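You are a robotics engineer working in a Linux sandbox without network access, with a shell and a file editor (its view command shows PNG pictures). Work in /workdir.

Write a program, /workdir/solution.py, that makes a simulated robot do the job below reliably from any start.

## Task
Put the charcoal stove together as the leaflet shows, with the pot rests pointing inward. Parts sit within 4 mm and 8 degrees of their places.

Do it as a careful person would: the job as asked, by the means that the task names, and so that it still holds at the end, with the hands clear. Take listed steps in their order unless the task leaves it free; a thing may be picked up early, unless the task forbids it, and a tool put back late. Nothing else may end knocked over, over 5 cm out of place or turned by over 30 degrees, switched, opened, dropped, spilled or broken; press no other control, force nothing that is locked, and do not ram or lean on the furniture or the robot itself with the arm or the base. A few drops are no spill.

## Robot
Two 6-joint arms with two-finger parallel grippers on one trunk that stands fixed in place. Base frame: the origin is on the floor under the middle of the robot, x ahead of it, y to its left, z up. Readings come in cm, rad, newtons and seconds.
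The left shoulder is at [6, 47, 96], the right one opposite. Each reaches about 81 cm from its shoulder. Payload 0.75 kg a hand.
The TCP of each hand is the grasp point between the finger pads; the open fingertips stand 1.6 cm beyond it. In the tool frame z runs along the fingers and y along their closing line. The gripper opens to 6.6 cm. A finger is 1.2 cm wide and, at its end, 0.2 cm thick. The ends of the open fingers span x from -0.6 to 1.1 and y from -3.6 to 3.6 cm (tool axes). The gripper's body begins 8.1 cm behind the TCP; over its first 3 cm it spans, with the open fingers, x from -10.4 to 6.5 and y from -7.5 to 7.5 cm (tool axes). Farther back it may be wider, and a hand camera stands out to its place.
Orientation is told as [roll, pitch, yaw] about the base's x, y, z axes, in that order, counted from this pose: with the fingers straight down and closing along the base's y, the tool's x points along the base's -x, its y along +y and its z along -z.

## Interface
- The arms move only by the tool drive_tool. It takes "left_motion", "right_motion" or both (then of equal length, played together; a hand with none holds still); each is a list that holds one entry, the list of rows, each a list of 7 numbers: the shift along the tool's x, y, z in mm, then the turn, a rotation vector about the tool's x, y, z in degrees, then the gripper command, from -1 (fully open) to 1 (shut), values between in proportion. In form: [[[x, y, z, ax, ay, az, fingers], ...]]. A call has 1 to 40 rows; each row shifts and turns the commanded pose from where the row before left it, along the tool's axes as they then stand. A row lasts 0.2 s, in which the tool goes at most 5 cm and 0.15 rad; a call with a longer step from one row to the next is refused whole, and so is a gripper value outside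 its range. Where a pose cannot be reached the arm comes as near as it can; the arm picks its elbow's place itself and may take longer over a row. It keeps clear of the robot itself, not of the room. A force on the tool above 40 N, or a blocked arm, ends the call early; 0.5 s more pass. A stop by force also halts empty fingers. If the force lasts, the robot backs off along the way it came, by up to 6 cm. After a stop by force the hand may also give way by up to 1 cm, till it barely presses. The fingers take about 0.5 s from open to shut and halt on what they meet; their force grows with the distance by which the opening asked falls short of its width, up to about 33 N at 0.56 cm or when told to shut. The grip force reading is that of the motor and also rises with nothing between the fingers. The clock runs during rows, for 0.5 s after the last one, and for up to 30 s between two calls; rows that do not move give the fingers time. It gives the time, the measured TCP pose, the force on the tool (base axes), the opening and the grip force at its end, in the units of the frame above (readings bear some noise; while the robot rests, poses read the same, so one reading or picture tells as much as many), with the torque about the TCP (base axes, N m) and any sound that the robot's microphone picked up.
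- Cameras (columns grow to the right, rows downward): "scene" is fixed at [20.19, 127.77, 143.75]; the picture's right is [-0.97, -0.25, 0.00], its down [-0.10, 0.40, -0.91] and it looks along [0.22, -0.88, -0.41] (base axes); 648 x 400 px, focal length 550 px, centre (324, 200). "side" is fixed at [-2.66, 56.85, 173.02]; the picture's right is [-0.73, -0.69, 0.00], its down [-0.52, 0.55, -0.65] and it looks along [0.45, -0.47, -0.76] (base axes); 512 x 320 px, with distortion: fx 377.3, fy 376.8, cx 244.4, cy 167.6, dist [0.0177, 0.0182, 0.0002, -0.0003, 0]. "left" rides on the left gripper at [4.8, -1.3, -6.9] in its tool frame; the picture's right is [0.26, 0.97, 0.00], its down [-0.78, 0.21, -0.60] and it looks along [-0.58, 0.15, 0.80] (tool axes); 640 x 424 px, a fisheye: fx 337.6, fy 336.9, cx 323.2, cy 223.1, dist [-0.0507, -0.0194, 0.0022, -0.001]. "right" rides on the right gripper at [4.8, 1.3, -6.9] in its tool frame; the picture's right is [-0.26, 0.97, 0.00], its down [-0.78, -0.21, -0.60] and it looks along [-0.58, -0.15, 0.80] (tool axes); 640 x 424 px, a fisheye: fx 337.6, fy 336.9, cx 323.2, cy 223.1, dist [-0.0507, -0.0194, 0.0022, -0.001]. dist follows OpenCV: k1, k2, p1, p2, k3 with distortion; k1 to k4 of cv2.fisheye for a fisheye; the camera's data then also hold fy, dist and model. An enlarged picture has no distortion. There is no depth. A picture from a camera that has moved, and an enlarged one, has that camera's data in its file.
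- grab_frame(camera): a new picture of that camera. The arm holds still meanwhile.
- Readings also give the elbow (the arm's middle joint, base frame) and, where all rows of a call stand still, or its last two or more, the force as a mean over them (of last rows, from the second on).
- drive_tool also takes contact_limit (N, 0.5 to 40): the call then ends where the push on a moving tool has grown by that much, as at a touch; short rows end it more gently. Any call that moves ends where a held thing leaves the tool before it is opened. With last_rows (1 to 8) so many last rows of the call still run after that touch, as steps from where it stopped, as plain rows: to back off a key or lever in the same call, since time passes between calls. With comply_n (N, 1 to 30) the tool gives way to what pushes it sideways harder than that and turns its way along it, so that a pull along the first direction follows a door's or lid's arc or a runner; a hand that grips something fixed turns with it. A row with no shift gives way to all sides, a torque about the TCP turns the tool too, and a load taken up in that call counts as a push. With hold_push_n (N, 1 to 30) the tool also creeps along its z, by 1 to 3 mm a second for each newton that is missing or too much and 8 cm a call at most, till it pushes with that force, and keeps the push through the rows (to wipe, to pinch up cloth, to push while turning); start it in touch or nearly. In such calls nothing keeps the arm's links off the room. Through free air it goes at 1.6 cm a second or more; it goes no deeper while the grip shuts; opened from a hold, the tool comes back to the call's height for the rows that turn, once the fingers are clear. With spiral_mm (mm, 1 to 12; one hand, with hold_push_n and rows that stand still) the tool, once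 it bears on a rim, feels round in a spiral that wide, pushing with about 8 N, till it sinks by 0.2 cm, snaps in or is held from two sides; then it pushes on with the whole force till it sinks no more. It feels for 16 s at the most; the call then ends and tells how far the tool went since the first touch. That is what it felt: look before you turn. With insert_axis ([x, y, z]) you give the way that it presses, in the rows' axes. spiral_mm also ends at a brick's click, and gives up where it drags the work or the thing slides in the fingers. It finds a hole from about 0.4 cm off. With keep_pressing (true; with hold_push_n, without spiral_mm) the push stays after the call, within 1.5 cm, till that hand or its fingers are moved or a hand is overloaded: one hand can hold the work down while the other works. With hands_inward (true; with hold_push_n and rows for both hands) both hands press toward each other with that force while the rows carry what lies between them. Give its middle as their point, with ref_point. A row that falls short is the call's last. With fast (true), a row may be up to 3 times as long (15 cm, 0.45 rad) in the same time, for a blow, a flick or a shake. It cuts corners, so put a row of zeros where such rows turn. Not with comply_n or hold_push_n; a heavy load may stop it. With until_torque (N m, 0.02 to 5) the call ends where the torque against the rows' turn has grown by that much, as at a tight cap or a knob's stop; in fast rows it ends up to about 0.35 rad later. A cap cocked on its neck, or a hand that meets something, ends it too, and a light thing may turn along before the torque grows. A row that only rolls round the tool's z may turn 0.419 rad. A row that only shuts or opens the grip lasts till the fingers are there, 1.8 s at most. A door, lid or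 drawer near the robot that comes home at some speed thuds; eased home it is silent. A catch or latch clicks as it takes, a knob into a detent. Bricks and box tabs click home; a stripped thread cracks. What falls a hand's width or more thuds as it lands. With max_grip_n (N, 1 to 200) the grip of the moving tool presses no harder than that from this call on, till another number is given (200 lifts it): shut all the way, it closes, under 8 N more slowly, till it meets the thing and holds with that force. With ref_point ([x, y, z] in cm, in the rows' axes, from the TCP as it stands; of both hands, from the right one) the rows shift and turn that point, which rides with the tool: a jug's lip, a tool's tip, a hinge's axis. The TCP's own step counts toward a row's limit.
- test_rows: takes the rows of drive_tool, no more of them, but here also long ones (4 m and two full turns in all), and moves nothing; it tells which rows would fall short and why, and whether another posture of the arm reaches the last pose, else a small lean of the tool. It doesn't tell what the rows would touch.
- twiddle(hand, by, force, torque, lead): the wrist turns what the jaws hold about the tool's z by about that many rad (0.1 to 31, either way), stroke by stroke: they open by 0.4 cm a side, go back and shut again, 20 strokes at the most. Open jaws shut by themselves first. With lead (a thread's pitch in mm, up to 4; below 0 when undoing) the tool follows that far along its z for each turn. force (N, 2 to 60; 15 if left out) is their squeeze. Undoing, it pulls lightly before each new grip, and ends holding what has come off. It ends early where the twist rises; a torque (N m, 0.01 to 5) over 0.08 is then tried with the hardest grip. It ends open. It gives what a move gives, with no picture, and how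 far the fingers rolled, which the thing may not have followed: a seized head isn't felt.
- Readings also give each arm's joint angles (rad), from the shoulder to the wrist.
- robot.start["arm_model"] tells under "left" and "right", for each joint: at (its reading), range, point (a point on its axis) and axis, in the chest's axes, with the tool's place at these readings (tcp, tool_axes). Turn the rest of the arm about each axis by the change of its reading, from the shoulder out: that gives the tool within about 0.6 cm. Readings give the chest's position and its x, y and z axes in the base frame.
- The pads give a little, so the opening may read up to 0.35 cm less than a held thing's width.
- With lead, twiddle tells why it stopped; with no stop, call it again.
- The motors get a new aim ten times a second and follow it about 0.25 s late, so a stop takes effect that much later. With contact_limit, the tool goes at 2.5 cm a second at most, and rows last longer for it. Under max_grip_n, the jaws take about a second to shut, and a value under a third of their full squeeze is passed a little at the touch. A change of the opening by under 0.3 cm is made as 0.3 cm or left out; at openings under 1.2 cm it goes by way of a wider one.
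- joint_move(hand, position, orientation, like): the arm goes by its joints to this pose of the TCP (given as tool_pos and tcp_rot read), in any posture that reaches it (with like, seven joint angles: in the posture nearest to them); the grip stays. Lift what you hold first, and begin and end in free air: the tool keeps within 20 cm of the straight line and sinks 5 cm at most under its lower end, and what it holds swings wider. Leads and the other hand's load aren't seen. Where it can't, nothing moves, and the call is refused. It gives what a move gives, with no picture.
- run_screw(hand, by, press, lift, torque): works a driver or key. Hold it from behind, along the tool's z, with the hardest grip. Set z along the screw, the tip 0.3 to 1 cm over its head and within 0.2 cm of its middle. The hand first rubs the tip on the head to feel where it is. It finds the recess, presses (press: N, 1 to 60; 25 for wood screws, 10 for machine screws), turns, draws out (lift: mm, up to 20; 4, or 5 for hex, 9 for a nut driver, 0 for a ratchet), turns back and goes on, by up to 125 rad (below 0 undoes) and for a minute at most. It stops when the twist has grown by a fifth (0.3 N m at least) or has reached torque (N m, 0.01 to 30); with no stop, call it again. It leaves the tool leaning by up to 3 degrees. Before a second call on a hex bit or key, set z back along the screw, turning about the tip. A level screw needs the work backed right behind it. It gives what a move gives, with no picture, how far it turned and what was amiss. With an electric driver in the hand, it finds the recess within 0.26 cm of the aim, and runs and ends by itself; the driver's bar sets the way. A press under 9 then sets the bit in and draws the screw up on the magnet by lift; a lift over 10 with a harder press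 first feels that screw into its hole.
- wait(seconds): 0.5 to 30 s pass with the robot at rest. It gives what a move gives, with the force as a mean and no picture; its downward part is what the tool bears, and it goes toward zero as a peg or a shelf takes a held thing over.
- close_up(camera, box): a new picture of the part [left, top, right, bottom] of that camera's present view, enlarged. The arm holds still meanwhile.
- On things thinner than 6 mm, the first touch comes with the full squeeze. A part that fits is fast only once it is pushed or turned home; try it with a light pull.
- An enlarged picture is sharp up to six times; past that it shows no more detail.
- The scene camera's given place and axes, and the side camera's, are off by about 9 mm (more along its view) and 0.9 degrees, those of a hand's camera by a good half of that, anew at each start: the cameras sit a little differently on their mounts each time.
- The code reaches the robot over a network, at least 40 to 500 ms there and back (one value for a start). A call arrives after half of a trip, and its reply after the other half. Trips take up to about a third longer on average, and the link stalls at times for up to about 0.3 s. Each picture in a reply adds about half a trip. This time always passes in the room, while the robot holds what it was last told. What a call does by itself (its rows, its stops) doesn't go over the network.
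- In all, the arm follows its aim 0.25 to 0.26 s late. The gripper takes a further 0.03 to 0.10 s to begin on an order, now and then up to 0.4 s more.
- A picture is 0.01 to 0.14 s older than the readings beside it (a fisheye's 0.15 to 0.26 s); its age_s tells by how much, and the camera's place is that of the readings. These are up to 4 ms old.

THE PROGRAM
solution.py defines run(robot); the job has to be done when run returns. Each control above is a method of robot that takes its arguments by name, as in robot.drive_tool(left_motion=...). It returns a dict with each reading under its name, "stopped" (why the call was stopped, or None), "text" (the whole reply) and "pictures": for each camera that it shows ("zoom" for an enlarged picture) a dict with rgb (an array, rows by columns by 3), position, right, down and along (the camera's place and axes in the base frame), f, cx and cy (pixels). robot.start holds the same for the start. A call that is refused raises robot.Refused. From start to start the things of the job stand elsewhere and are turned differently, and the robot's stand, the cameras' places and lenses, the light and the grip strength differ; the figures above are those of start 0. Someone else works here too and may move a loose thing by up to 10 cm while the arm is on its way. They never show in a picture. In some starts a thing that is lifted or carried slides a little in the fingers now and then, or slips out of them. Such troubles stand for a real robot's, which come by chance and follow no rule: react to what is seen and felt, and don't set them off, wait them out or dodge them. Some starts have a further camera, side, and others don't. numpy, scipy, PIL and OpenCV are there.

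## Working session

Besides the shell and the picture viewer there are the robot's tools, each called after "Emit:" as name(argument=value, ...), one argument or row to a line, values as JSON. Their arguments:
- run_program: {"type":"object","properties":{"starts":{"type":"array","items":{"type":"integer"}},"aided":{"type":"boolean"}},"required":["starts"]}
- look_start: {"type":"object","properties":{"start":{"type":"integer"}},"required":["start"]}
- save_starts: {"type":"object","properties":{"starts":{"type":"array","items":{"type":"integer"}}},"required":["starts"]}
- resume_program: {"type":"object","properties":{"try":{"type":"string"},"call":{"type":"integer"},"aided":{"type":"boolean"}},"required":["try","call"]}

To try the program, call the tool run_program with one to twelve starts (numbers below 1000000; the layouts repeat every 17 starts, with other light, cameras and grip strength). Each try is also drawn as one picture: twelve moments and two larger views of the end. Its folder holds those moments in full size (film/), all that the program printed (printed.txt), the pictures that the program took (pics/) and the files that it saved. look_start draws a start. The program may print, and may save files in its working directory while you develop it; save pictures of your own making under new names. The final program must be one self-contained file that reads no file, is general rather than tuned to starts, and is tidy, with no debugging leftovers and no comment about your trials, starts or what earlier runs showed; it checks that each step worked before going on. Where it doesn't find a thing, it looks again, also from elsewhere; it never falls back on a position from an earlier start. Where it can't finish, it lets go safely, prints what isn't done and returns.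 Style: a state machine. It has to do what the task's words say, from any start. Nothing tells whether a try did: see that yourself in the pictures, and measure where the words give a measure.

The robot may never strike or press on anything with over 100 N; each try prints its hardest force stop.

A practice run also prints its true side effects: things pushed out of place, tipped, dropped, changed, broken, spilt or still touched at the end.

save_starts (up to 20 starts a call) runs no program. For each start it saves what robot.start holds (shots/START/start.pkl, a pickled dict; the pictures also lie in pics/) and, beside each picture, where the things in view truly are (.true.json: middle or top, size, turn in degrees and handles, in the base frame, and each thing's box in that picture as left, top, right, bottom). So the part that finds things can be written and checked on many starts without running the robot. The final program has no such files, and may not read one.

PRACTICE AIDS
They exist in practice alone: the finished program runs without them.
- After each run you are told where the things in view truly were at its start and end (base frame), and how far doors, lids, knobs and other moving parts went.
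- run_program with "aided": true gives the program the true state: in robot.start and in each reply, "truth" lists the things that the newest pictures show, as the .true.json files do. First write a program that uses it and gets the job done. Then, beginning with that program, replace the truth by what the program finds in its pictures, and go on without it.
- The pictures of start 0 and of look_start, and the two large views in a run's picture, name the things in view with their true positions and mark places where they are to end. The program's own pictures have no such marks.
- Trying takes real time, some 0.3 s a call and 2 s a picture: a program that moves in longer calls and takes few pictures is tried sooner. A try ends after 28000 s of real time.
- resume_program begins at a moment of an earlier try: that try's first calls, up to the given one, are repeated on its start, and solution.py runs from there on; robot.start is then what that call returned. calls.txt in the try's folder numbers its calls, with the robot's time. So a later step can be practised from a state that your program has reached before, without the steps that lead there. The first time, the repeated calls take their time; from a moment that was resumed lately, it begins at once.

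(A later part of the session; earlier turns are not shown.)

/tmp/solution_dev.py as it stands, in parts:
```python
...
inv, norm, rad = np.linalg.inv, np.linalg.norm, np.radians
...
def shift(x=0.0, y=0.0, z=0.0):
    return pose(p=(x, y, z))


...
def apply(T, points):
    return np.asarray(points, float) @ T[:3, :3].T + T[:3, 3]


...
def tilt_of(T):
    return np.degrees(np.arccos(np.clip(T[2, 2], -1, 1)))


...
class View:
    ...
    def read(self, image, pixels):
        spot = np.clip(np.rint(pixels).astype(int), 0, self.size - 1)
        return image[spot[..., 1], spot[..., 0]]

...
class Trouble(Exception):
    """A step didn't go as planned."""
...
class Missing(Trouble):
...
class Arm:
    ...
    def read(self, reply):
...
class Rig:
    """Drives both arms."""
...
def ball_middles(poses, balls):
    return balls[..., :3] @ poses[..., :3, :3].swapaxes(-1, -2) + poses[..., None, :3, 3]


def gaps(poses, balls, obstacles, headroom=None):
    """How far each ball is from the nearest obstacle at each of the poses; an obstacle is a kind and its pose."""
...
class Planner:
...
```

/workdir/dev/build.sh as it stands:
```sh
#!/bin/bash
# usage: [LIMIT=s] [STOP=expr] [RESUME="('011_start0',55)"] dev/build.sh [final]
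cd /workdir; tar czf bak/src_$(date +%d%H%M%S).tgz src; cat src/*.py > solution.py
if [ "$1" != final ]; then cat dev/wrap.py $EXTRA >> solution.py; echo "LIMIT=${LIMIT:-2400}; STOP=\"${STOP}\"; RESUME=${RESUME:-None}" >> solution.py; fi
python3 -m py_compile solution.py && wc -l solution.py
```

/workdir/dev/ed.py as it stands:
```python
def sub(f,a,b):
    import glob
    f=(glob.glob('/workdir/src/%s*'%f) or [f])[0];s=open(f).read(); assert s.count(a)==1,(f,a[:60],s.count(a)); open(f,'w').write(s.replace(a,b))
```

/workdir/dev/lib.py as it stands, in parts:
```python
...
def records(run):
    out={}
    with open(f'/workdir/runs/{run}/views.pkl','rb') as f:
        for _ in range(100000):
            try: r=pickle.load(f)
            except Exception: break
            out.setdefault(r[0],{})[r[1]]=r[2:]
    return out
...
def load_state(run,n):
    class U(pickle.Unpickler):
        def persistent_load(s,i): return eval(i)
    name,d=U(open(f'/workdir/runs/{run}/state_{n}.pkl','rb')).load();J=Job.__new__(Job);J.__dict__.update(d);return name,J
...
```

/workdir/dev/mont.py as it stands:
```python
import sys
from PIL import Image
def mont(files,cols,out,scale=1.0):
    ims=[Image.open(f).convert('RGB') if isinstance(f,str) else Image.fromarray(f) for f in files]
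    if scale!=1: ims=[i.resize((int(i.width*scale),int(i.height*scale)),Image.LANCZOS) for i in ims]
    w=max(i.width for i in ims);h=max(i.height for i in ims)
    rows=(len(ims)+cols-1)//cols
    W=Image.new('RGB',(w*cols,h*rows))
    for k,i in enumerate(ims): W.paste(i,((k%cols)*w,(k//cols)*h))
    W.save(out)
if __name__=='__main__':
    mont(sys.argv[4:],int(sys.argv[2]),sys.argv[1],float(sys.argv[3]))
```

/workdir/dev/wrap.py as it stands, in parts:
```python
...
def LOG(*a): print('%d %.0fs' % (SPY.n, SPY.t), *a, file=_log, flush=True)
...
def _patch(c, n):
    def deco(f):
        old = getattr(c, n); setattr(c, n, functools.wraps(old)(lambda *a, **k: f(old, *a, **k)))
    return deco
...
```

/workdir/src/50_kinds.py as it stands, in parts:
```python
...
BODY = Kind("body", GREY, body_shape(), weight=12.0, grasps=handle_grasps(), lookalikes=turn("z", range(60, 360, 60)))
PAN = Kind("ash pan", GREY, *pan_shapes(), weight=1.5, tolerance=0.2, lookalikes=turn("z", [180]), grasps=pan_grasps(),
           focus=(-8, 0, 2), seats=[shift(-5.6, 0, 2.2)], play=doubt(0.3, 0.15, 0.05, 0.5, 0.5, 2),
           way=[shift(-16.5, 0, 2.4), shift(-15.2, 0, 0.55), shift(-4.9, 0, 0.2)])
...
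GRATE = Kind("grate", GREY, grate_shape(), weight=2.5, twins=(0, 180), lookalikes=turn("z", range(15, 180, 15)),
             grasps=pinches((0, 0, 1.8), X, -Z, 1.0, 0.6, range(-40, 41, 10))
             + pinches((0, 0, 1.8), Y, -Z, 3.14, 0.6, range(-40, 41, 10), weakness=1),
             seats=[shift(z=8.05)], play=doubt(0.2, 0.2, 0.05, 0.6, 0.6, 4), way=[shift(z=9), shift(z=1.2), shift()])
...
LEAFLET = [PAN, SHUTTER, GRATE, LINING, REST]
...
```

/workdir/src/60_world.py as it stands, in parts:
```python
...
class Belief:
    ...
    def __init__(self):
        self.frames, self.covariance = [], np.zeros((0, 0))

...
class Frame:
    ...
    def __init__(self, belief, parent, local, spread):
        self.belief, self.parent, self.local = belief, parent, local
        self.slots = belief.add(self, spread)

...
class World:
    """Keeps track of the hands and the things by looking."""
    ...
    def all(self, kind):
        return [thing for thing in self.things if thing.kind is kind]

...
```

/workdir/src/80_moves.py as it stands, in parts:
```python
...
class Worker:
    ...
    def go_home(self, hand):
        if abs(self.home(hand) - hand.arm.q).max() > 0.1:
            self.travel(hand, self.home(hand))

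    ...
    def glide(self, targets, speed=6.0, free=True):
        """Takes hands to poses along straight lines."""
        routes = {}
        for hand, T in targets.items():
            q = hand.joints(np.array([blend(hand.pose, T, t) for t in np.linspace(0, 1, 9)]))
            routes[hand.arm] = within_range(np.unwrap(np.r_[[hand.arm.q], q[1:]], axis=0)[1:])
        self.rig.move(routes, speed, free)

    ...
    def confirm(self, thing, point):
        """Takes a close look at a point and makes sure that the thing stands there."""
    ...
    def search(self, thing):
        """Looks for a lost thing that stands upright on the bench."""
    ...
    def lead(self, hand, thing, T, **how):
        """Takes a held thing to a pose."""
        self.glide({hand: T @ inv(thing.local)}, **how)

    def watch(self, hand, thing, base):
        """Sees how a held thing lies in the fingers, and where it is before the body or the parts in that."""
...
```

```bash
cd /workdir && dev/py - <<'E'
from ed import sub
sub('80','''    def __init__(self, robot):
        self.rig = Rig(robot)
        self.world = World(robot, self.rig.arms)
        self.planner = Planner(self.world)
''','''    def __init__(self, robot):
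        self.rig = Rig(robot)
        self.forget_all()

    def forget_all(self):
        self.world = World(self.rig.robot, self.rig.arms)
        self.planner = Planner(self.world)
''')
sub('80','''        self.lead(hand, thing, base.pose @ shift(*beyond * along) @ T, speed=4, free=free)
        self.watch(hand, thing, base)
''','''        tool = base.pose @ shift(*beyond * along) @ T @ inv(thing.local)
        if gaps(tool, GRIPPER_BALLS, [], self.world.headroom).min() < 0:
            raise Trouble("the hand has no room, as the %s now lies in it" % thing.kind.name)
        self.glide({hand: tool}, 4, free)
        self.watch(hand, thing, base)
''')
sub('20','''                   (-2.5, 2.0, 0.5, 2.52, -8.1)]
''','''                   (-2.5, 2.0, 0.5, 2.52, -8.1)]
GRIPPER_BALLS = np.array([(x, y, -9.7, 2.1) for x in (-1.4, 1.4) for y in (-6, -3, 0, 3, 6)]
                         + [(x, y, z, r) for x, z, r in ((4.9, -8.4, 2.0), (-5, -12, 2.6), (-8.2, -12.2, 2.8))
                            for y in (-1.3, 1.3)] + [(0, 0, -14, 4), (0, 0, -20, 4.5)])
''')
sub('20','''    rail = [(x, y, -9.7, 2.1) for x in (-1.4, 1.4) for y in (-6, -3, 0, 3, 6)]
    cameras = [(x, y, z, r) for x, z, r in ((4.9, -8.4, 2.0), (-5, -12, 2.6), (-8.2, -12.2, 2.8)) for y in (-1.3, 1.3)]
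    return np.array(balls + rail + cameras + [(0, 0, -14, 4), (0, 0, -20, 4.5)])
''','''    return np.r_[balls, GRIPPER_BALLS]
''')
sub('90','''        """Looks over the bench with both hands, and then at each thing closely."""
        world, views = self.world, []
        for x, y, z, lean in self.SURVEY:
''','''        """Looks over the bench with both hands, and then at each thing closely.

        A wrong find spoils what is learnt about the hands. So where the close looks don't bear out a first survey,
        it is begun afresh from another place.
        """
        world, views, strict = self.world, [], self.troubles < self.STRICT_SURVEYS
        for x, y, z, lean in np.roll(self.SURVEY, -self.troubles, axis=0):
''')
sub('90','''            self.confirm(thing, thing.middle)
        for thing in world.things:
            thing.doubtful = thing.lost and not self.search(thing)
            if thing.lost and thing.kind not in LEAFLET:
''','''            if not self.confirm(thing, thing.middle) and strict:
                raise Missing(thing)
        for thing in world.things:
            thing.doubtful = thing.lost and not self.search(thing)
            if thing.lost and (strict or thing.kind not in LEAFLET):
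''')
sub('90','''        if world.on_bench is None:
            return self.survey
''','''        if world.on_bench is None:
            for hand in world.hands:
                self.go_home(hand)
            self.forget_all()
            return self.survey
''')
sub('90','MOST_STEPS, MOST_TROUBLES, MOST_FITTINGS = 250, 24, 4','MOST_STEPS, MOST_TROUBLES, MOST_FITTINGS, STRICT_SURVEYS = 250, 24, 4, 2')
E
grep -n "self.lead(" src/*.py; dev/py - <<'E'
from lib import *
for d in sorted(glob.glob('/workdir/runs/044*/log.txt'))+sorted(glob.glob('/workdir/runs/03[2-9]*/log.txt')):
    run=d.split('/')[-2];L=open(d).read().split('\n')
    offs={int(l.split()[0]) for i,l in enumerate(L) if 'off beside' in l and any('grip[' in m and m.split()[0]==l.split()[0] for m in L[max(0,i-6):i])}
    st=sorted(int(f.split('_')[-1][:-4]) for f in glob.glob(f'/workdir/runs/{run}/state_*.pkl'))
    try: W=load_state(run,st[len(st)//2])[1].world
    except Exception as e: print(run,'no state');continue
    R=records(run);g=sorted((round(gaps(R[n]['after'][3],GRIPPER_BALLS,[],W.headroom).min(),1),n) for n in offs if n in R and 'after' in R[n])
    print(run,len(g),[(float(a),b) for a,b in g[:3]])
E
```

```text
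src/90_job.py:130:        self.lead(hand, thing, way[0])
src/90_job.py:141:            self.lead(hand, thing, base.pose @ T)
src/90_job.py:195:            self.lead(hand, lining, shift(z=1.8) @ lining.pose, speed=4)
src/90_job.py:286:            self.lead(hand, world.held(hand), self.planner.way_out(world.held(hand)))
044_start72 75 [(1.1, 51), (1.7, 53), (1.9, 55)]
044_start73 72 [(1.5, 71), (2.0, 73), (2.9, 75)]
044_start74 82 [(1.8, 73), (2.5, 75), (3.2, 77)]
044_start75 91 [(2.0, 74), (2.3, 76), (3.4, 78)]
044_start76 103 [(0.9, 92), (1.6, 96), (1.8, 94)]
044_start77 93 [(0.3, 49), (0.4, 47), (0.4, 51)]
044_start78 94 [(0.9, 414), (1.2, 75), (1.2, 77)]
044_start79 105 [(5.3, 323), (6.7, 54), (6.7, 321)]
044_start80 93 [(0.7, 55), (0.8, 57), (0.8, 59)]
044_start81 72 [(1.5, 46), (1.8, 48), (2.8, 50)]
044_start82 81 [(0.5, 90), (0.7, 92), (1.7, 94)]
044_start83 101 [(5.1, 499), (5.1, 501), (5.1, 503)]
032_start44 87 [(0.9, 126), (1.4, 128), (1.4, 132)]
032_start47 92 [(1.7, 46), (2.2, 48), (3.2, 50)]
033_start44 33 [(0.8, 71), (1.5, 73), (2.4, 75)]
033_start46 38 [(1.4, 57), (1.8, 59), (1.8, 61)]
033_start49 32 [(5.8, 52), (5.9, 48), (5.9, 50)]
035_start19 65 [(5.5, 341), (6.4, 339), (6.6, 47)]
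035_start33 95 [(3.8, 57), (3.9, 55), (4.0, 53)]Traceback (most recent call last):
  File "<stdin>", line 8, in <module>
  File "/workdir/dev/lib.py", line 23, in records
    with open(f'/workdir/runs/{run}/views.pkl','rb') as f:
         ~~~~^^^^^^^^^^^^^^^^^^^^^^^^^^^^^^^^^^^^^^^
FileNotFoundError: [Errno 2] No such file or directory: '/workdir/runs/035_start42/views.pkl'
```

```bash
cd /workdir && dev/py - <<'E'
from lib import *
for run,n in (('044_start77',49),('044_start82',90),('044_start80',55),('044_start76',92),('044_start78',414)):
    st=sorted(int(f.split('_')[-1][:-4]) for f in glob.glob(f'/workdir/runs/{run}/state_*.pkl'))
    W=load_state(run,st[len(st)//2])[1].world;T=records(run)[n]['after'][3];g=gaps(T,GRIPPER_BALLS,[],W.headroom);k=g.argmin()
    print(run,T[:3,3],round(180-tilt_of(T)),GRIPPER_BALLS[k],ball_middles(T,GRIPPER_BALLS)[k],g[k])
E
```

```text
044_start77 [27.65 -4.78 79.49] 20 [ 4.9 -1.3 -8.4  2. ] [20.13 -6.07 85.66] 0.3322287268347246
044_start82 [28.36  3.39 79.22] 26 [ 4.9 -1.3 -8.4  2. ] [20.25  2.28 84.62] 0.45080122362196207
044_start80 [28.88 -3.6  79.81] 29 [ 4.9  1.3 -8.4  2. ] [20.52 -2.36 84.79] 0.7177755491871771
044_start76 [28.28 -4.03 79.66] 21 [ 4.9 -1.3 -8.4  2. ] [20.74 -5.31 85.81] 0.9400628061362895
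044_start78 [44.22 46.92 81.58] 89 [ 4.9  1.3 -8.4  2. ] [39.61 54.1  76.73] 0.8720473429090561
```

```bash
cd /workdir && dev/py - <<'E'
from ed import sub
sub('80','''        if gaps(tool, GRIPPER_BALLS, [], self.world.headroom).min() < 0:
            raise Trouble("the hand has no room, as the %s now lies in it" % thing.kind.name)
''','''        if base is self.world.bench and gaps(tool, GRIPPER_BALLS, [], self.world.headroom).min() < 0:
            raise Trouble("the hand has no room to set the %s down" % thing.kind.name)
''')
E
cat > dev/x_phantom.py <<'E'
_planted = []
@_patch(World, 'find')
def _(old, W, h, v, x, *a):
    if x.kind in (GRATE, BODY) and SPY.n < 4: return 0.0, None, None
    r = old(W, h, v, x, *a)
    if x.kind is PAN and not _planted:
        spots = W.SEARCHED[(abs(W.SEARCHED - (38, 2, 0)) < (14, 12, 1)).all(1)]
        r = old(W, h, v, x, spots)
        if r[1] is not None: _planted.append(1); LOG('PLANTED', r[0], apply(r[2], x.kind.middle)); return (0.7, *r[1:])
    return r
E
LIMIT=600 STOP="state=='pick'" EXTRA=dev/x_phantom.py dev/build.sh
```

```text
2591 solution.py
```

Emit:
run_program(
  starts=[91,38,81,73],
  aided=false,
)

```text
start 91: the program ran to its end; ended at 135 s after 62 calls; force stops 0; side effects: none; picture: runs/047_start91/film.png
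truly, at the start (base frame, cm): ash pan middle [37.6, -17.1, 75.2], turned -73.0 degrees; air shutter middle [37.0, -30.0, 78.9], turned -90.0 degrees; cast grate middle [31.2, 3.9, 75.2], turned 137.0 degrees; clay lining middle [56.3, 30.9, 77.8], turned -86.0 degrees; clay lining middle [57.4, 47.9, 77.8], turned 34.0 degrees; clay lining middle [35.1, 38.8, 77.8], turned -167.0 degrees; pot rest middle [53.4, -19.0, 78.5], turned 0.0 degrees; pot rest middle [53.4, -25.0, 78.5], turned 0.0 degrees; pot rest middle [53.4, -31.0, 78.5], turned 0.0 degrees; stove body middle [53.5, 5.0, 81.3], turned -90.0 degrees
truly, at the end (base frame, cm): ash pan middle [37.6, -17.1, 75.2], turned -73.0 degrees; air shutter middle [37.0, -30.0, 78.9], turned -90.0 degrees; cast grate middle [31.2, 3.9, 75.2], turned 137.0 degrees; clay lining middle [56.3, 30.9, 77.8], turned -86.0 degrees; clay lining middle [57.4, 47.9, 77.8], turned 34.0 degrees; clay lining middle [35.1, 38.8, 77.8], turned -167.0 degrees; pot rest middle [53.4, -19.0, 78.5], turned 0.0 degrees; pot rest middle [53.4, -25.0, 78.5], turned 0.0 degrees; pot rest middle [53.4, -31.0, 78.5], turned 0.0 degrees
Trouble: the grate isn't where it was
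Not fitted: ash pan, shutter, grate, lining, lining, lining, pot rest, pot rest, pot rest

start 38: the program ran to its end; ended at 150 s after 60 calls; force stops 0; side effects: none; picture: runs/047_start38/film.png
truly, at the start (base frame, cm): ash pan middle [38.6, -22.0, 75.2], turned -105.0 degrees; air shutter middle [37.0, -35.0, 78.9], turned -90.0 degrees; cast grate middle [35.0, 22.4, 75.2], turned 177.0 degrees; clay lining middle [60.6, 22.7, 77.8], turned -67.0 degrees; clay lining middle [55.0, 39.3, 77.8], turned 134.0 degrees; clay lining middle [35.0, 39.8, 77.8], turned -20.0 degrees; pot rest middle [53.4, -24.0, 78.5], turned 0.0 degrees; pot rest middle [53.4, -30.0, 78.5], turned 0.0 degrees; pot rest middle [53.4, -36.0, 78.5], turned 0.0 degrees; stove body middle [53.5, 0.0, 81.3], turned -90.0 degrees
truly, at the end (base frame, cm): ash pan middle [38.6, -22.0, 75.2], turned -105.0 degrees; air shutter middle [37.0, -35.0, 78.9], turned -90.0 degrees; cast grate middle [35.0, 22.4, 75.2], turned 177.0 degrees; clay lining middle [60.6, 22.7, 77.8], turned -67.0 degrees; clay lining middle [55.0, 39.3, 77.8], turned 134.0 degrees; clay lining middle [35.0, 39.8, 77.8], turned -20.0 degrees; pot rest middle [53.4, -24.0, 78.5], turned 0.0 degrees; pot rest middle [53.4, -30.0, 78.5], turned 0.0 degrees; pot rest middle [53.4, -36.0, 78.5], turned 0.0 degrees
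Trouble: the lining isn't where it was
Not fitted: ash pan, shutter, grate, lining, lining, lining, pot rest, pot rest, pot rest

start 81: the program ran to its end; ended at 127 s after 64 calls; force stops 0; side effects: none; picture: runs/047_start81/film.png
truly, at the start (base frame, cm): ash pan middle [35.7, -23.2, 75.2], turned -81.0 degrees; air shutter middle [37.0, -35.0, 78.9], turned -90.0 degrees; cast grate middle [39.3, 25.4, 75.2], turned -99.0 degrees; clay lining middle [56.7, 26.3, 77.8], turned 97.0 degrees; clay lining middle [51.0, 42.5, 77.8], turned 142.0 degrees; clay lining middle [31.2, 43.2, 77.8], turned 27.0 degrees; pot rest middle [53.4, -24.0, 78.5], turned 0.0 degrees; pot rest middle [53.4, -30.0, 78.5], turned 0.0 degrees; pot rest middle [53.4, -36.0, 78.5], turned 0.0 degrees; stove body middle [53.5, 0.0, 81.3], turned -90.0 degrees
truly, at the end (base frame, cm): ash pan middle [35.7, -23.2, 75.2], turned -81.0 degrees; air shutter middle [37.0, -35.0, 78.9], turned -90.0 degrees; cast grate middle [39.3, 25.4, 75.2], turned -99.0 degrees; clay lining middle [56.7, 26.3, 77.8], turned 97.0 degrees; clay lining middle [51.0, 42.5, 77.8], turned 142.0 degrees; clay lining middle [31.2, 43.2, 77.8], turned 27.0 degrees; pot rest middle [53.4, -24.0, 78.5], turned 0.0 degrees; pot rest middle [53.4, -30.0, 78.5], turned 0.0 degrees; pot rest middle [53.4, -36.0, 78.5], turned 0.0 degrees
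Trouble: the ash pan isn't where it was
Not fitted: ash pan, shutter, grate, lining, lining, lining, pot rest, pot rest, pot rest

start 73: the program ran to its end; ended at 131 s after 62 calls; force stops 0; side effects: none; picture: runs/047_start73/film.png
truly, at the start (base frame, cm): ash pan middle [39.7, -24.9, 75.2], turned -91.0 degrees; air shutter middle [37.0, -40.0, 78.9], turned -90.0 degrees; cast grate middle [32.1, -3.9, 75.2], turned -2.0 degrees; clay lining middle [45.1, 21.3, 77.8], turned 85.0 degrees; clay lining middle [55.3, 36.1, 77.8], turned 169.0 degrees; clay lining middle [37.9, 37.6, 77.8], turned 43.0 degrees; pot rest middle [53.4, -29.0, 78.5], turned 0.0 degrees; pot rest middle [53.4, -35.0, 78.5], turned 0.0 degrees; pot rest middle [53.4, -41.0, 78.5], turned 0.0 degrees; stove body middle [53.5, -5.0, 81.3], turned -90.0 degrees
truly, at the end (base frame, cm): ash pan middle [39.7, -24.9, 75.2], turned -91.0 degrees; air shutter middle [37.0, -40.0, 78.9], turned -90.0 degrees; cast grate middle [32.1, -3.9, 75.2], turned -2.0 degrees; clay lining middle [45.1, 21.3, 77.8], turned 85.0 degrees; clay lining middle [55.3, 36.1, 77.8], turned 169.0 degrees; clay lining middle [37.9, 37.6, 77.8], turned 43.0 degrees; pot rest middle [53.4, -29.0, 78.5], turned 0.0 degrees; pot rest middle [53.4, -35.0, 78.5], turned 0.0 degrees; pot rest middle [53.4, -41.0, 78.5], turned 0.0 degrees
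Trouble: the ash pan isn't where it was
Not fitted: ash pan, shutter, grate, lining, lining, lining, pot rest, pot rest, pot rest
```

```bash
cd /workdir && for s in 91 38 81 73; do echo == $s; grep -v "move\|   see" runs/047_start$s/log.txt | cut -c1-230; done
```

```text
== 91
0 0s STATE survey (0 real 1 cpu)
2 4s CALIB right True [0.88]
3 4s    find r ash pan 0.72 [26.67  0.07  1.19] -39 0
3 4s    find r ash pan 0.72 [26.67  0.07  1.19] -39 0
3 4s PLANTED 0.7177947632238308 [26.67  0.07  1.19]
3 4s    find r shutter's stand 0.77 [ 42.86 -22.39   4.3 ] 0 0
3 4s    find r pot rests' stand 0.44 [50.77 24.1   3.79] -177 0
4 4s CALIB left True [0.9]
5 4s    find l lining 0.71 [57.09 48.2   3.8 ] 33 0
5 4s    find l lining 0.70 [35.35 38.81  3.8 ] -169 0
5 4s    find l lining 0.69 [55.91 30.43  3.8 ] -87 0
5 4s    find l grate 0.43 [30.39  4.02  1.23] 32 0
7 12s    find r pot rests' stand 0.62 [ 59.91 -15.73   3.79] 4 0
8 12s    find l body 0.55 [56.83  7.94  7.4 ] 158 0
8 12s    find l grate 0.72 [33.81  5.73  1.23] -130 0
11 20s    find l body 0.68 [55.79  7.94  7.4 ] 3 0
17 33s    find l body 0.72 [55.96  7.43  7.39] 3 0
19 38s    find l lining 0.71 [57.76 50.75  3.8 ] 37 0
21 41s    find l lining 0.77 [35.78 40.22  3.8 ] -164 0
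23 45s    find l lining 0.73 [57.64 33.41  3.8 ] -83 0
28 61s    find r grate 0.45 [32.5   6.44  1.23] -128 0
28 61s TROUBLE the grate isn't where it was
28 61s STATE recover (62 real 17 cpu)
29 70s STATE survey (66 real 17 cpu)
31 74s CALIB right True [0.88]
32 74s    find r lining 0.51 [52.44 27.82  3.8 ] -136 0
32 74s    find r lining 0.51 [52.44 27.82  3.8 ] -136 0
32 74s    find r lining 0.51 [52.44 27.82  3.8 ] -136 0
32 74s    find r grate 0.84 [31.07  2.45  1.23] 50 0
32 74s    find r ash pan 0.79 [ 39.13 -16.28   1.19] 19 0
32 74s    find r shutter's stand 0.80 [ 38.22 -28.86   4.3 ] -178 0
32 74s    find r pot rests' stand 0.74 [ 55.21 -23.46   3.79] 2 0
33 74s CALIB left True [0.86]
34 74s    find l body 0.73 [53.71  5.77  7.4 ] 1 0
34 74s    find l lining 0.78 [35.26 39.36  3.8 ] -167 0
34 74s    find l lining 0.71 [56.84 31.35  3.8 ] -86 0
40 85s    find l lining 0.68 [58.23 48.16  3.8 ] 34 0
46 96s    find l body 0.71 [54.23  4.94  7.39] 0 0
48 100s    find l lining 0.74 [35.63 38.77  3.8 ] -167 0
50 104s    find l lining 0.74 [57.1  30.88  3.8 ] -86 0
52 107s    find l lining 0.71 [57.95 48.14  3.8 ] 34 0
54 112s    find l grate 0.80 [31.78  3.75  1.23] 46 0
57 121s    find r ash pan 0.79 [ 38.28 -17.05   1.19] 17 0
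59 124s    find r shutter's stand 0.84 [ 37.54 -30.05   4.3 ] 0 0
61 127s    find r pot rests' stand 0.71 [ 55.04 -25.22   3.79] 0 0
61 127s WORLD 74.19 body(54.3 4.9 0) linin(35.6 38.8 -167) linin(57.0 30.9 -86) linin(57.9 48.1 34) grate(31.8 3.6 46) ash p(38.3 -17.0 17) shutt(37.6 -30.1 0) pot r(56.7 -25.2 -0) shutt(37.6 -30.1 0) pot r(54.1 -31.2 -0) pot r(54
61 127s STATE check (118 real 28 cpu)
61 127s STATE choose (118 real 28 cpu)
61 127s STATE pick (121 real 31 cpu) grate left to BENCH [31. 21.  1.] cost 8.8 at [31.8  3.6 75.4] tilt 0 [ 0.  -0.4  2.8]
62 135s END (125 real 31 cpu)
== 38
0 0s STATE survey (0 real 1 cpu)
2 4s CALIB right True [0.9]
3 4s    find r ash pan 0.59 [43.65 -4.97  1.19] 90 0
3 4s    find r ash pan 0.59 [43.65 -4.97  1.19] 90 0
3 4s PLANTED 0.5871764285279708 [43.65 -4.97  1.19]
3 4s    find r shutter's stand 0.80 [ 38.51 -36.69   4.3 ] -176 0
3 4s    find r pot rests' stand 0.77 [ 51.93 -29.7    3.79] 5 0
4 4s CALIB left True [0.91]
5 4s    find l lining 0.79 [33.79 39.64  3.8 ] -21 0
5 4s    find l lining 0.74 [54.6  38.83  3.8 ] 132 0
5 4s    find l grate 0.58 [34.18 22.79  1.23] 86 0
7 14s    find r lining 0.69 [50.1  36.76  3.8 ] 133 0
7 14s    find r grate 0.56 [31.85 20.86  1.23] -120 0
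8 14s    find l body 0.61 [52.42 -0.28  7.39] -1 0
8 14s    find l grate 0.76 [34.53 22.34  1.23] 86 0
13 28s    find r body 0.62 [52.19 -0.84  7.39] -126 0
14 28s    find l body 0.63 [53.11  0.32  7.39] 0 0
17 39s    find r body 0.59 [52.36  0.18  7.39] -119 0
20 48s    find l lining 0.79 [35.34 39.53  3.8 ] -21 0
22 53s    find l lining 0.66 [55.25 38.77  3.8 ] 132 0
26 62s TROUBLE the lining isn't where it was
26 62s STATE recover (56 real 12 cpu)
27 67s STATE survey (58 real 12 cpu)
29 71s CALIB right True [0.82]
30 71s    find r lining 0.82 [54.29 39.93  3.8 ] 138 0
30 71s    find r ash pan 0.69 [ 39.43 -20.64   1.19] -12 0
30 71s    find r shutter's stand 0.78 [ 37.77 -33.04   4.3 ] 4 0
30 71s    find r pot rests' stand 0.64 [ 54.62 -27.64   3.79] 3 0
31 71s CALIB left True [0.9]
32 71s    find l body 0.60 [53.49 -0.11  7.39] -1 0
32 71s    find l lining 0.79 [35.67 40.26  3.8 ] -20 0
32 71s    find l lining 0.68 [61.03 22.49  3.8 ] -67 0
32 71s    find l grate 0.76 [35.16 22.49  1.23] 87 0
34 82s    find r body 0.73 [53.26  0.22  7.39] 0 0
44 102s    find l body 0.71 [54.08 -0.11  7.39] 0 0
46 107s    find l lining 0.78 [55.49 39.32  3.8 ] 134 0
48 112s    find l lining 0.78 [35.75 39.65  3.8 ] -20 0
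50 116s    find l lining 0.68 [61.39 22.63  3.8 ] -67 0
52 121s    find l grate 0.80 [35.76 22.23  1.23] -93 0
54 127s    find l ash pan 0.62 [ 39.2  -22.27   1.19] -16 0
57 138s    find r shutter's stand 0.82 [ 37.05 -35.14   4.3 ] 180 0
59 142s    find r pot rests' stand 0.65 [ 54.54 -30.36   3.79] -1 0
59 142s WORLD 74.04 body(54.2 -0.1 -0) linin(55.4 39.3 134) linin(35.6 39.7 -20) linin(61.2 22.7 -67) grate(35.6 22.4 -93) ash p(39.1 -22.2 -16) shutt(37.0 -35.1 180) pot r(56.1 -30.3 -0) shutt(37.0 -35.1 180) pot r(53.4 -36.3 -0)
59 142s STATE check (120 real 24 cpu)
59 142s STATE choose (120 real 24 cpu)
59 142s STATE pick (123 real 27 cpu) ash pan right to body [-12.   0.   4.] cost 0.3 at [ 39.1 -22.2  75.2] tilt 20 [-4.4 -3.7  2.7]
60 150s END (126 real 27 cpu)
== 81
0 0s STATE survey (0 real 1 cpu)
2 4s CALIB right True [0.92]
3 4s    find r ash pan 0.56 [44.16 -0.81  1.19] -103 0
3 4s    find r ash pan 0.60 [43.46 -5.1   1.19] 81 0
3 4s PLANTED 0.597939995980665 [43.46 -5.1   1.19]
3 4s    find r shutter's stand 0.82 [ 34.87 -37.02   4.3 ] 1 0
3 4s    find r pot rests' stand 0.44 [ 66.36 -55.86   3.79] 77 0
4 4s CALIB left True [0.93]
5 4s    find l lining 0.80 [31.74 40.6   3.8 ] 21 0
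5 4s    find l lining 0.80 [51.05 38.2   3.8 ] 136 0
5 4s    find l lining 0.78 [55.18 21.5   3.8 ] 92 0
5 4s    find l grate 0.58 [37.58 22.35  1.23] 167 0
7 12s    find r body 0.64 [51.76 -1.39  7.4 ] -1 0
7 12s    find r grate 0.83 [38.88 23.93  1.23] 170 0
8 12s    find l pot rests' stand 0.46 [ 35.72 -21.01   3.79] -81 0
10 18s    find r pot rests' stand 0.75 [ 54.69 -30.32   3.79] 0 0
17 31s    find l body 0.72 [53.69  0.05  7.39] 0 0
19 36s    find l lining 0.83 [31.21 43.18  3.8 ] 28 0
21 39s    find l lining 0.81 [50.96 42.72  3.8 ] 142 0
23 42s    find l lining 0.78 [56.64 26.52  3.8 ] 98 0
25 45s    find l grate 0.84 [39.34 25.3   1.23] -9 0
30 60s TROUBLE the ash pan isn't where it was
30 60s STATE recover (57 real 14 cpu)
31 64s STATE survey (59 real 14 cpu)
33 68s CALIB right True [0.91]
34 68s    find r body 0.67 [53.58 -1.47  7.39] 0 0
34 68s    find r lining 0.88 [51.6  43.74  3.8 ] 142 0
34 68s    find r lining 0.60 [51.73 21.76  3.8 ] 174 0
34 68s    find r lining 0.60 [51.73 21.76  3.8 ] 174 0
34 68s    find r grate 0.66 [39.66 25.93  1.23] 171 0
34 68s    find r ash pan 0.79 [ 36.   -22.82   1.19] 9 0
34 68s    find r shutter's stand 0.80 [ 37.27 -34.55   4.3 ] -180 0
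34 68s    find r pot rests' stand 0.76 [ 54.64 -29.74   3.79] 0 0
35 68s CALIB left True [0.91]
36 68s    find l lining 0.84 [30.75 43.59  3.8 ] 28 0
36 68s    find l lining 0.77 [56.54 26.98  3.8 ] 98 0
48 90s    find l body 0.75 [53.83  0.31  7.39] 0 0
50 95s    find l lining 0.80 [50.93 43.    3.8 ] 142 0
52 98s    find l lining 0.83 [31.16 43.27  3.8 ] 28 0
54 102s    find l lining 0.80 [56.82 26.71  3.8 ] 98 0
56 105s    find l grate 0.76 [39.41 25.5   1.23] 172 0
59 114s    find r ash pan 0.82 [ 36.21 -23.17   1.19] 9 0
61 117s    find r shutter's stand 0.78 [ 37.51 -34.95   4.3 ] -180 0
63 120s    find r pot rests' stand 0.63 [ 55.06 -29.89   3.79] 1 0
63 120s WORLD 74.15 body(53.9 0.3 0) linin(50.8 43.0 142) linin(31.1 43.4 28) linin(56.7 26.8 98) grate(39.4 25.7 172) ash p(36.2 -23.1 9) shutt(37.5 -34.9 -179) pot r(56.5 -29.8 1) shutt(37.5 -34.9 -179) pot r(54.0 -35.8 1) pot r
63 120s STATE check (112 real 25 cpu)
63 120s STATE choose (112 real 25 cpu)
63 120s STATE pick (115 real 28 cpu) ash pan right to body [-12.   0.   4.] cost 1.3 at [ 36.2 -23.1  75.3] tilt 20 [-4.4  3.7  2.7]
64 127s END (118 real 28 cpu)
== 73
0 0s STATE survey (0 real 1 cpu)
2 4s CALIB right True [0.93]
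3 4s    find r ash pan 0.65 [31.67 -4.11  1.19] 178 0
3 4s    find r ash pan 0.65 [31.67 -4.11  1.19] 178 0
3 4s PLANTED 0.6506694313562938 [31.67 -4.11  1.19]
3 4s    find r shutter's stand 0.68 [ 39.13 -31.96   4.3 ] -1 0
3 4s    find r pot rests' stand 0.44 [49.01 12.92  3.79] -169 0
4 4s CALIB left True [0.91]
5 4s    find l lining 0.74 [37.82 40.49  3.8 ] 48 0
5 4s    find l lining 0.72 [55.46 39.25  3.8 ] 174 0
5 4s    find l lining 0.46 [64.75 72.88  3.8 ] -98 0
7 14s    find r body 0.48 [51.37  2.24  7.4 ] -4 0
7 14s    find r lining 0.49 [54.09 39.57  3.8 ] -156 0
7 14s    find r grate 0.60 [29.63  5.18  1.23] 80 0
8 14s    find l body 0.61 [55.59 -1.95  7.4 ] 4 0
8 14s    find l lining 0.77 [46.39 23.62  3.8 ] 88 0
8 14s    find l grate 0.78 [34.68 -2.1   1.23] -89 0
8 14s    find l pot rests' stand 0.41 [ 43.5  -19.55   3.79] -89 0
10 22s    find r pot rests' stand 0.61 [ 57.8  -32.81   3.79] -10 0
13 27s    find r body 0.57 [67.1   1.45  7.4 ] -8 0
17 35s    find l lining 0.71 [38.62 38.96  3.8 ] 45 0
19 38s    find l lining 0.69 [56.03 38.06  3.8 ] 172 0
21 41s    find l lining 0.72 [46.46 22.97  3.8 ] 87 0
23 45s    find l grate 0.78 [34.56 -2.54  1.23] 90 0
27 53s TROUBLE the ash pan isn't where it was
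27 53s STATE recover (57 real 16 cpu)
28 59s STATE survey (60 real 17 cpu)
30 63s CALIB right True [0.89]
31 63s    find r body 0.73 [51.06 -3.91  7.4 ] 2 0
31 63s    find r lining 0.88 [44.54 23.18  3.8 ] 87 0
31 63s    find r lining 0.86 [54.21 38.31  3.8 ] 171 0
31 63s    find r grate 0.78 [32.03 -3.26  1.23] 90 0
31 63s    find r ash pan 0.69 [ 40.29 -23.81   1.19] 1 0
31 63s    find r shutter's stand 0.72 [ 38.07 -38.9    4.3 ] -178 0
31 63s    find r pot rests' stand 0.65 [ 55.21 -33.58   3.79] 2 0
32 63s CALIB left True [0.89]
33 63s    find l lining 0.79 [36.73 38.1   3.8 ] 44 0
45 86s    find r body 0.74 [53.92 -5.59  7.39] 0 0
48 96s    find l lining 0.68 [45.67 20.92  3.8 ] 84 0
50 99s    find l lining 0.73 [55.94 35.69  3.8 ] 168 0
52 102s    find l lining 0.69 [38.44 37.43  3.8 ] 42 0
54 108s    find l grate 0.79 [32.25 -4.19  1.23] 87 0
57 117s    find r ash pan 0.67 [ 39.88 -25.35   1.19] -1 0
59 120s    find r shutter's stand 0.78 [ 36.99 -40.43   4.3 ] 0 0
61 124s    find r pot rests' stand 0.62 [ 54.52 -35.63   3.79] 0 0
61 124s WORLD 74.21 body(54.0 -5.5 -0) linin(45.5 21.1 84) linin(55.7 35.7 169) linin(38.4 37.5 42) grate(32.4 -4.3 87) ash p(39.9 -25.3 -1) shutt(37.0 -40.4 -0) pot r(56.1 -35.6 -0) shutt(37.0 -40.4 -0) pot r(53.4 -41.6 -0) pot r
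61 124s STATE check (115 real 27 cpu)
61 124s STATE choose (115 real 27 cpu)
61 124s STATE pick (118 real 30 cpu) grate left to BENCH [31. 15.  1.] cost 9.7 at [32.4 -4.3 75.4] tilt 10 [0.  0.5 2.7]
62 131s END (121 real 30 cpu)
```

```bash
cd /workdir && dev/build.sh final && awk 'length>120' solution.py | wc -l && cp solution.py bak/final_048.py && diff bak/final_044.py solution.py
```

```text
2485 solution.py
0
313a314,316
> GRIPPER_BALLS = np.array([(x, y, -9.7, 2.1) for x in (-1.4, 1.4) for y in (-6, -3, 0, 3, 6)]
>                          + [(x, y, z, r) for x, z, r in ((4.9, -8.4, 2.0), (-5, -12, 2.6), (-8.2, -12.2, 2.8))
>                             for y in (-1.3, 1.3)] + [(0, 0, -14, 4), (0, 0, -20, 4.5)])
324,326c327
<     rail = [(x, y, -9.7, 2.1) for x in (-1.4, 1.4) for y in (-6, -3, 0, 3, 6)]
<     cameras = [(x, y, z, r) for x, z, r in ((4.9, -8.4, 2.0), (-5, -12, 2.6), (-8.2, -12.2, 2.8)) for y in (-1.3, 1.3)]
<     return np.array(balls + rail + cameras + [(0, 0, -14, 4), (0, 0, -20, 4.5)])
---
>     return np.r_[balls, GRIPPER_BALLS]
1945c1946,1949
<         self.world = World(robot, self.rig.arms)
---
>         self.forget_all()
> 
>     def forget_all(self):
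>         self.world = World(self.rig.robot, self.rig.arms)
2122c2126,2129
<         self.lead(hand, thing, base.pose @ shift(*beyond * along) @ T, speed=4, free=free)
---
>         tool = base.pose @ shift(*beyond * along) @ T @ inv(thing.local)
>         if base is self.world.bench and gaps(tool, GRIPPER_BALLS, [], self.world.headroom).min() < 0:
>             raise Trouble("the hand has no room to set the %s down" % thing.kind.name)
>         self.glide({hand: tool}, 4, free)
2180c2187
<     MOST_STEPS, MOST_TROUBLES, MOST_FITTINGS = 250, 24, 4
---
>     MOST_STEPS, MOST_TROUBLES, MOST_FITTINGS, STRICT_SURVEYS = 250, 24, 4, 2
2202,2204c2209,2215
<         """Looks over the bench with both hands, and then at each thing closely."""
<         world, views = self.world, []
<         for x, y, z, lean in self.SURVEY:
---
>         """Looks over the bench with both hands, and then at each thing closely.
> 
>         A wrong find spoils what is learnt about the hands. So where the close looks don't bear out a first survey,
>         it is begun afresh from another place.
>         """
>         world, views, strict = self.world, [], self.troubles < self.STRICT_SURVEYS
>         for x, y, z, lean in np.roll(self.SURVEY, -self.troubles, axis=0):
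2220c2231,2232
<             self.confirm(thing, thing.middle)
---
>             if not self.confirm(thing, thing.middle) and strict:
>                 raise Missing(thing)
2223c2235
<             if thing.lost and thing.kind not in LEAFLET:
---
>             if thing.lost and (strict or thing.kind not in LEAFLET):
2427a2440,2442
>             for hand in world.hands:
>                 self.go_home(hand)
>             self.forget_all()
```

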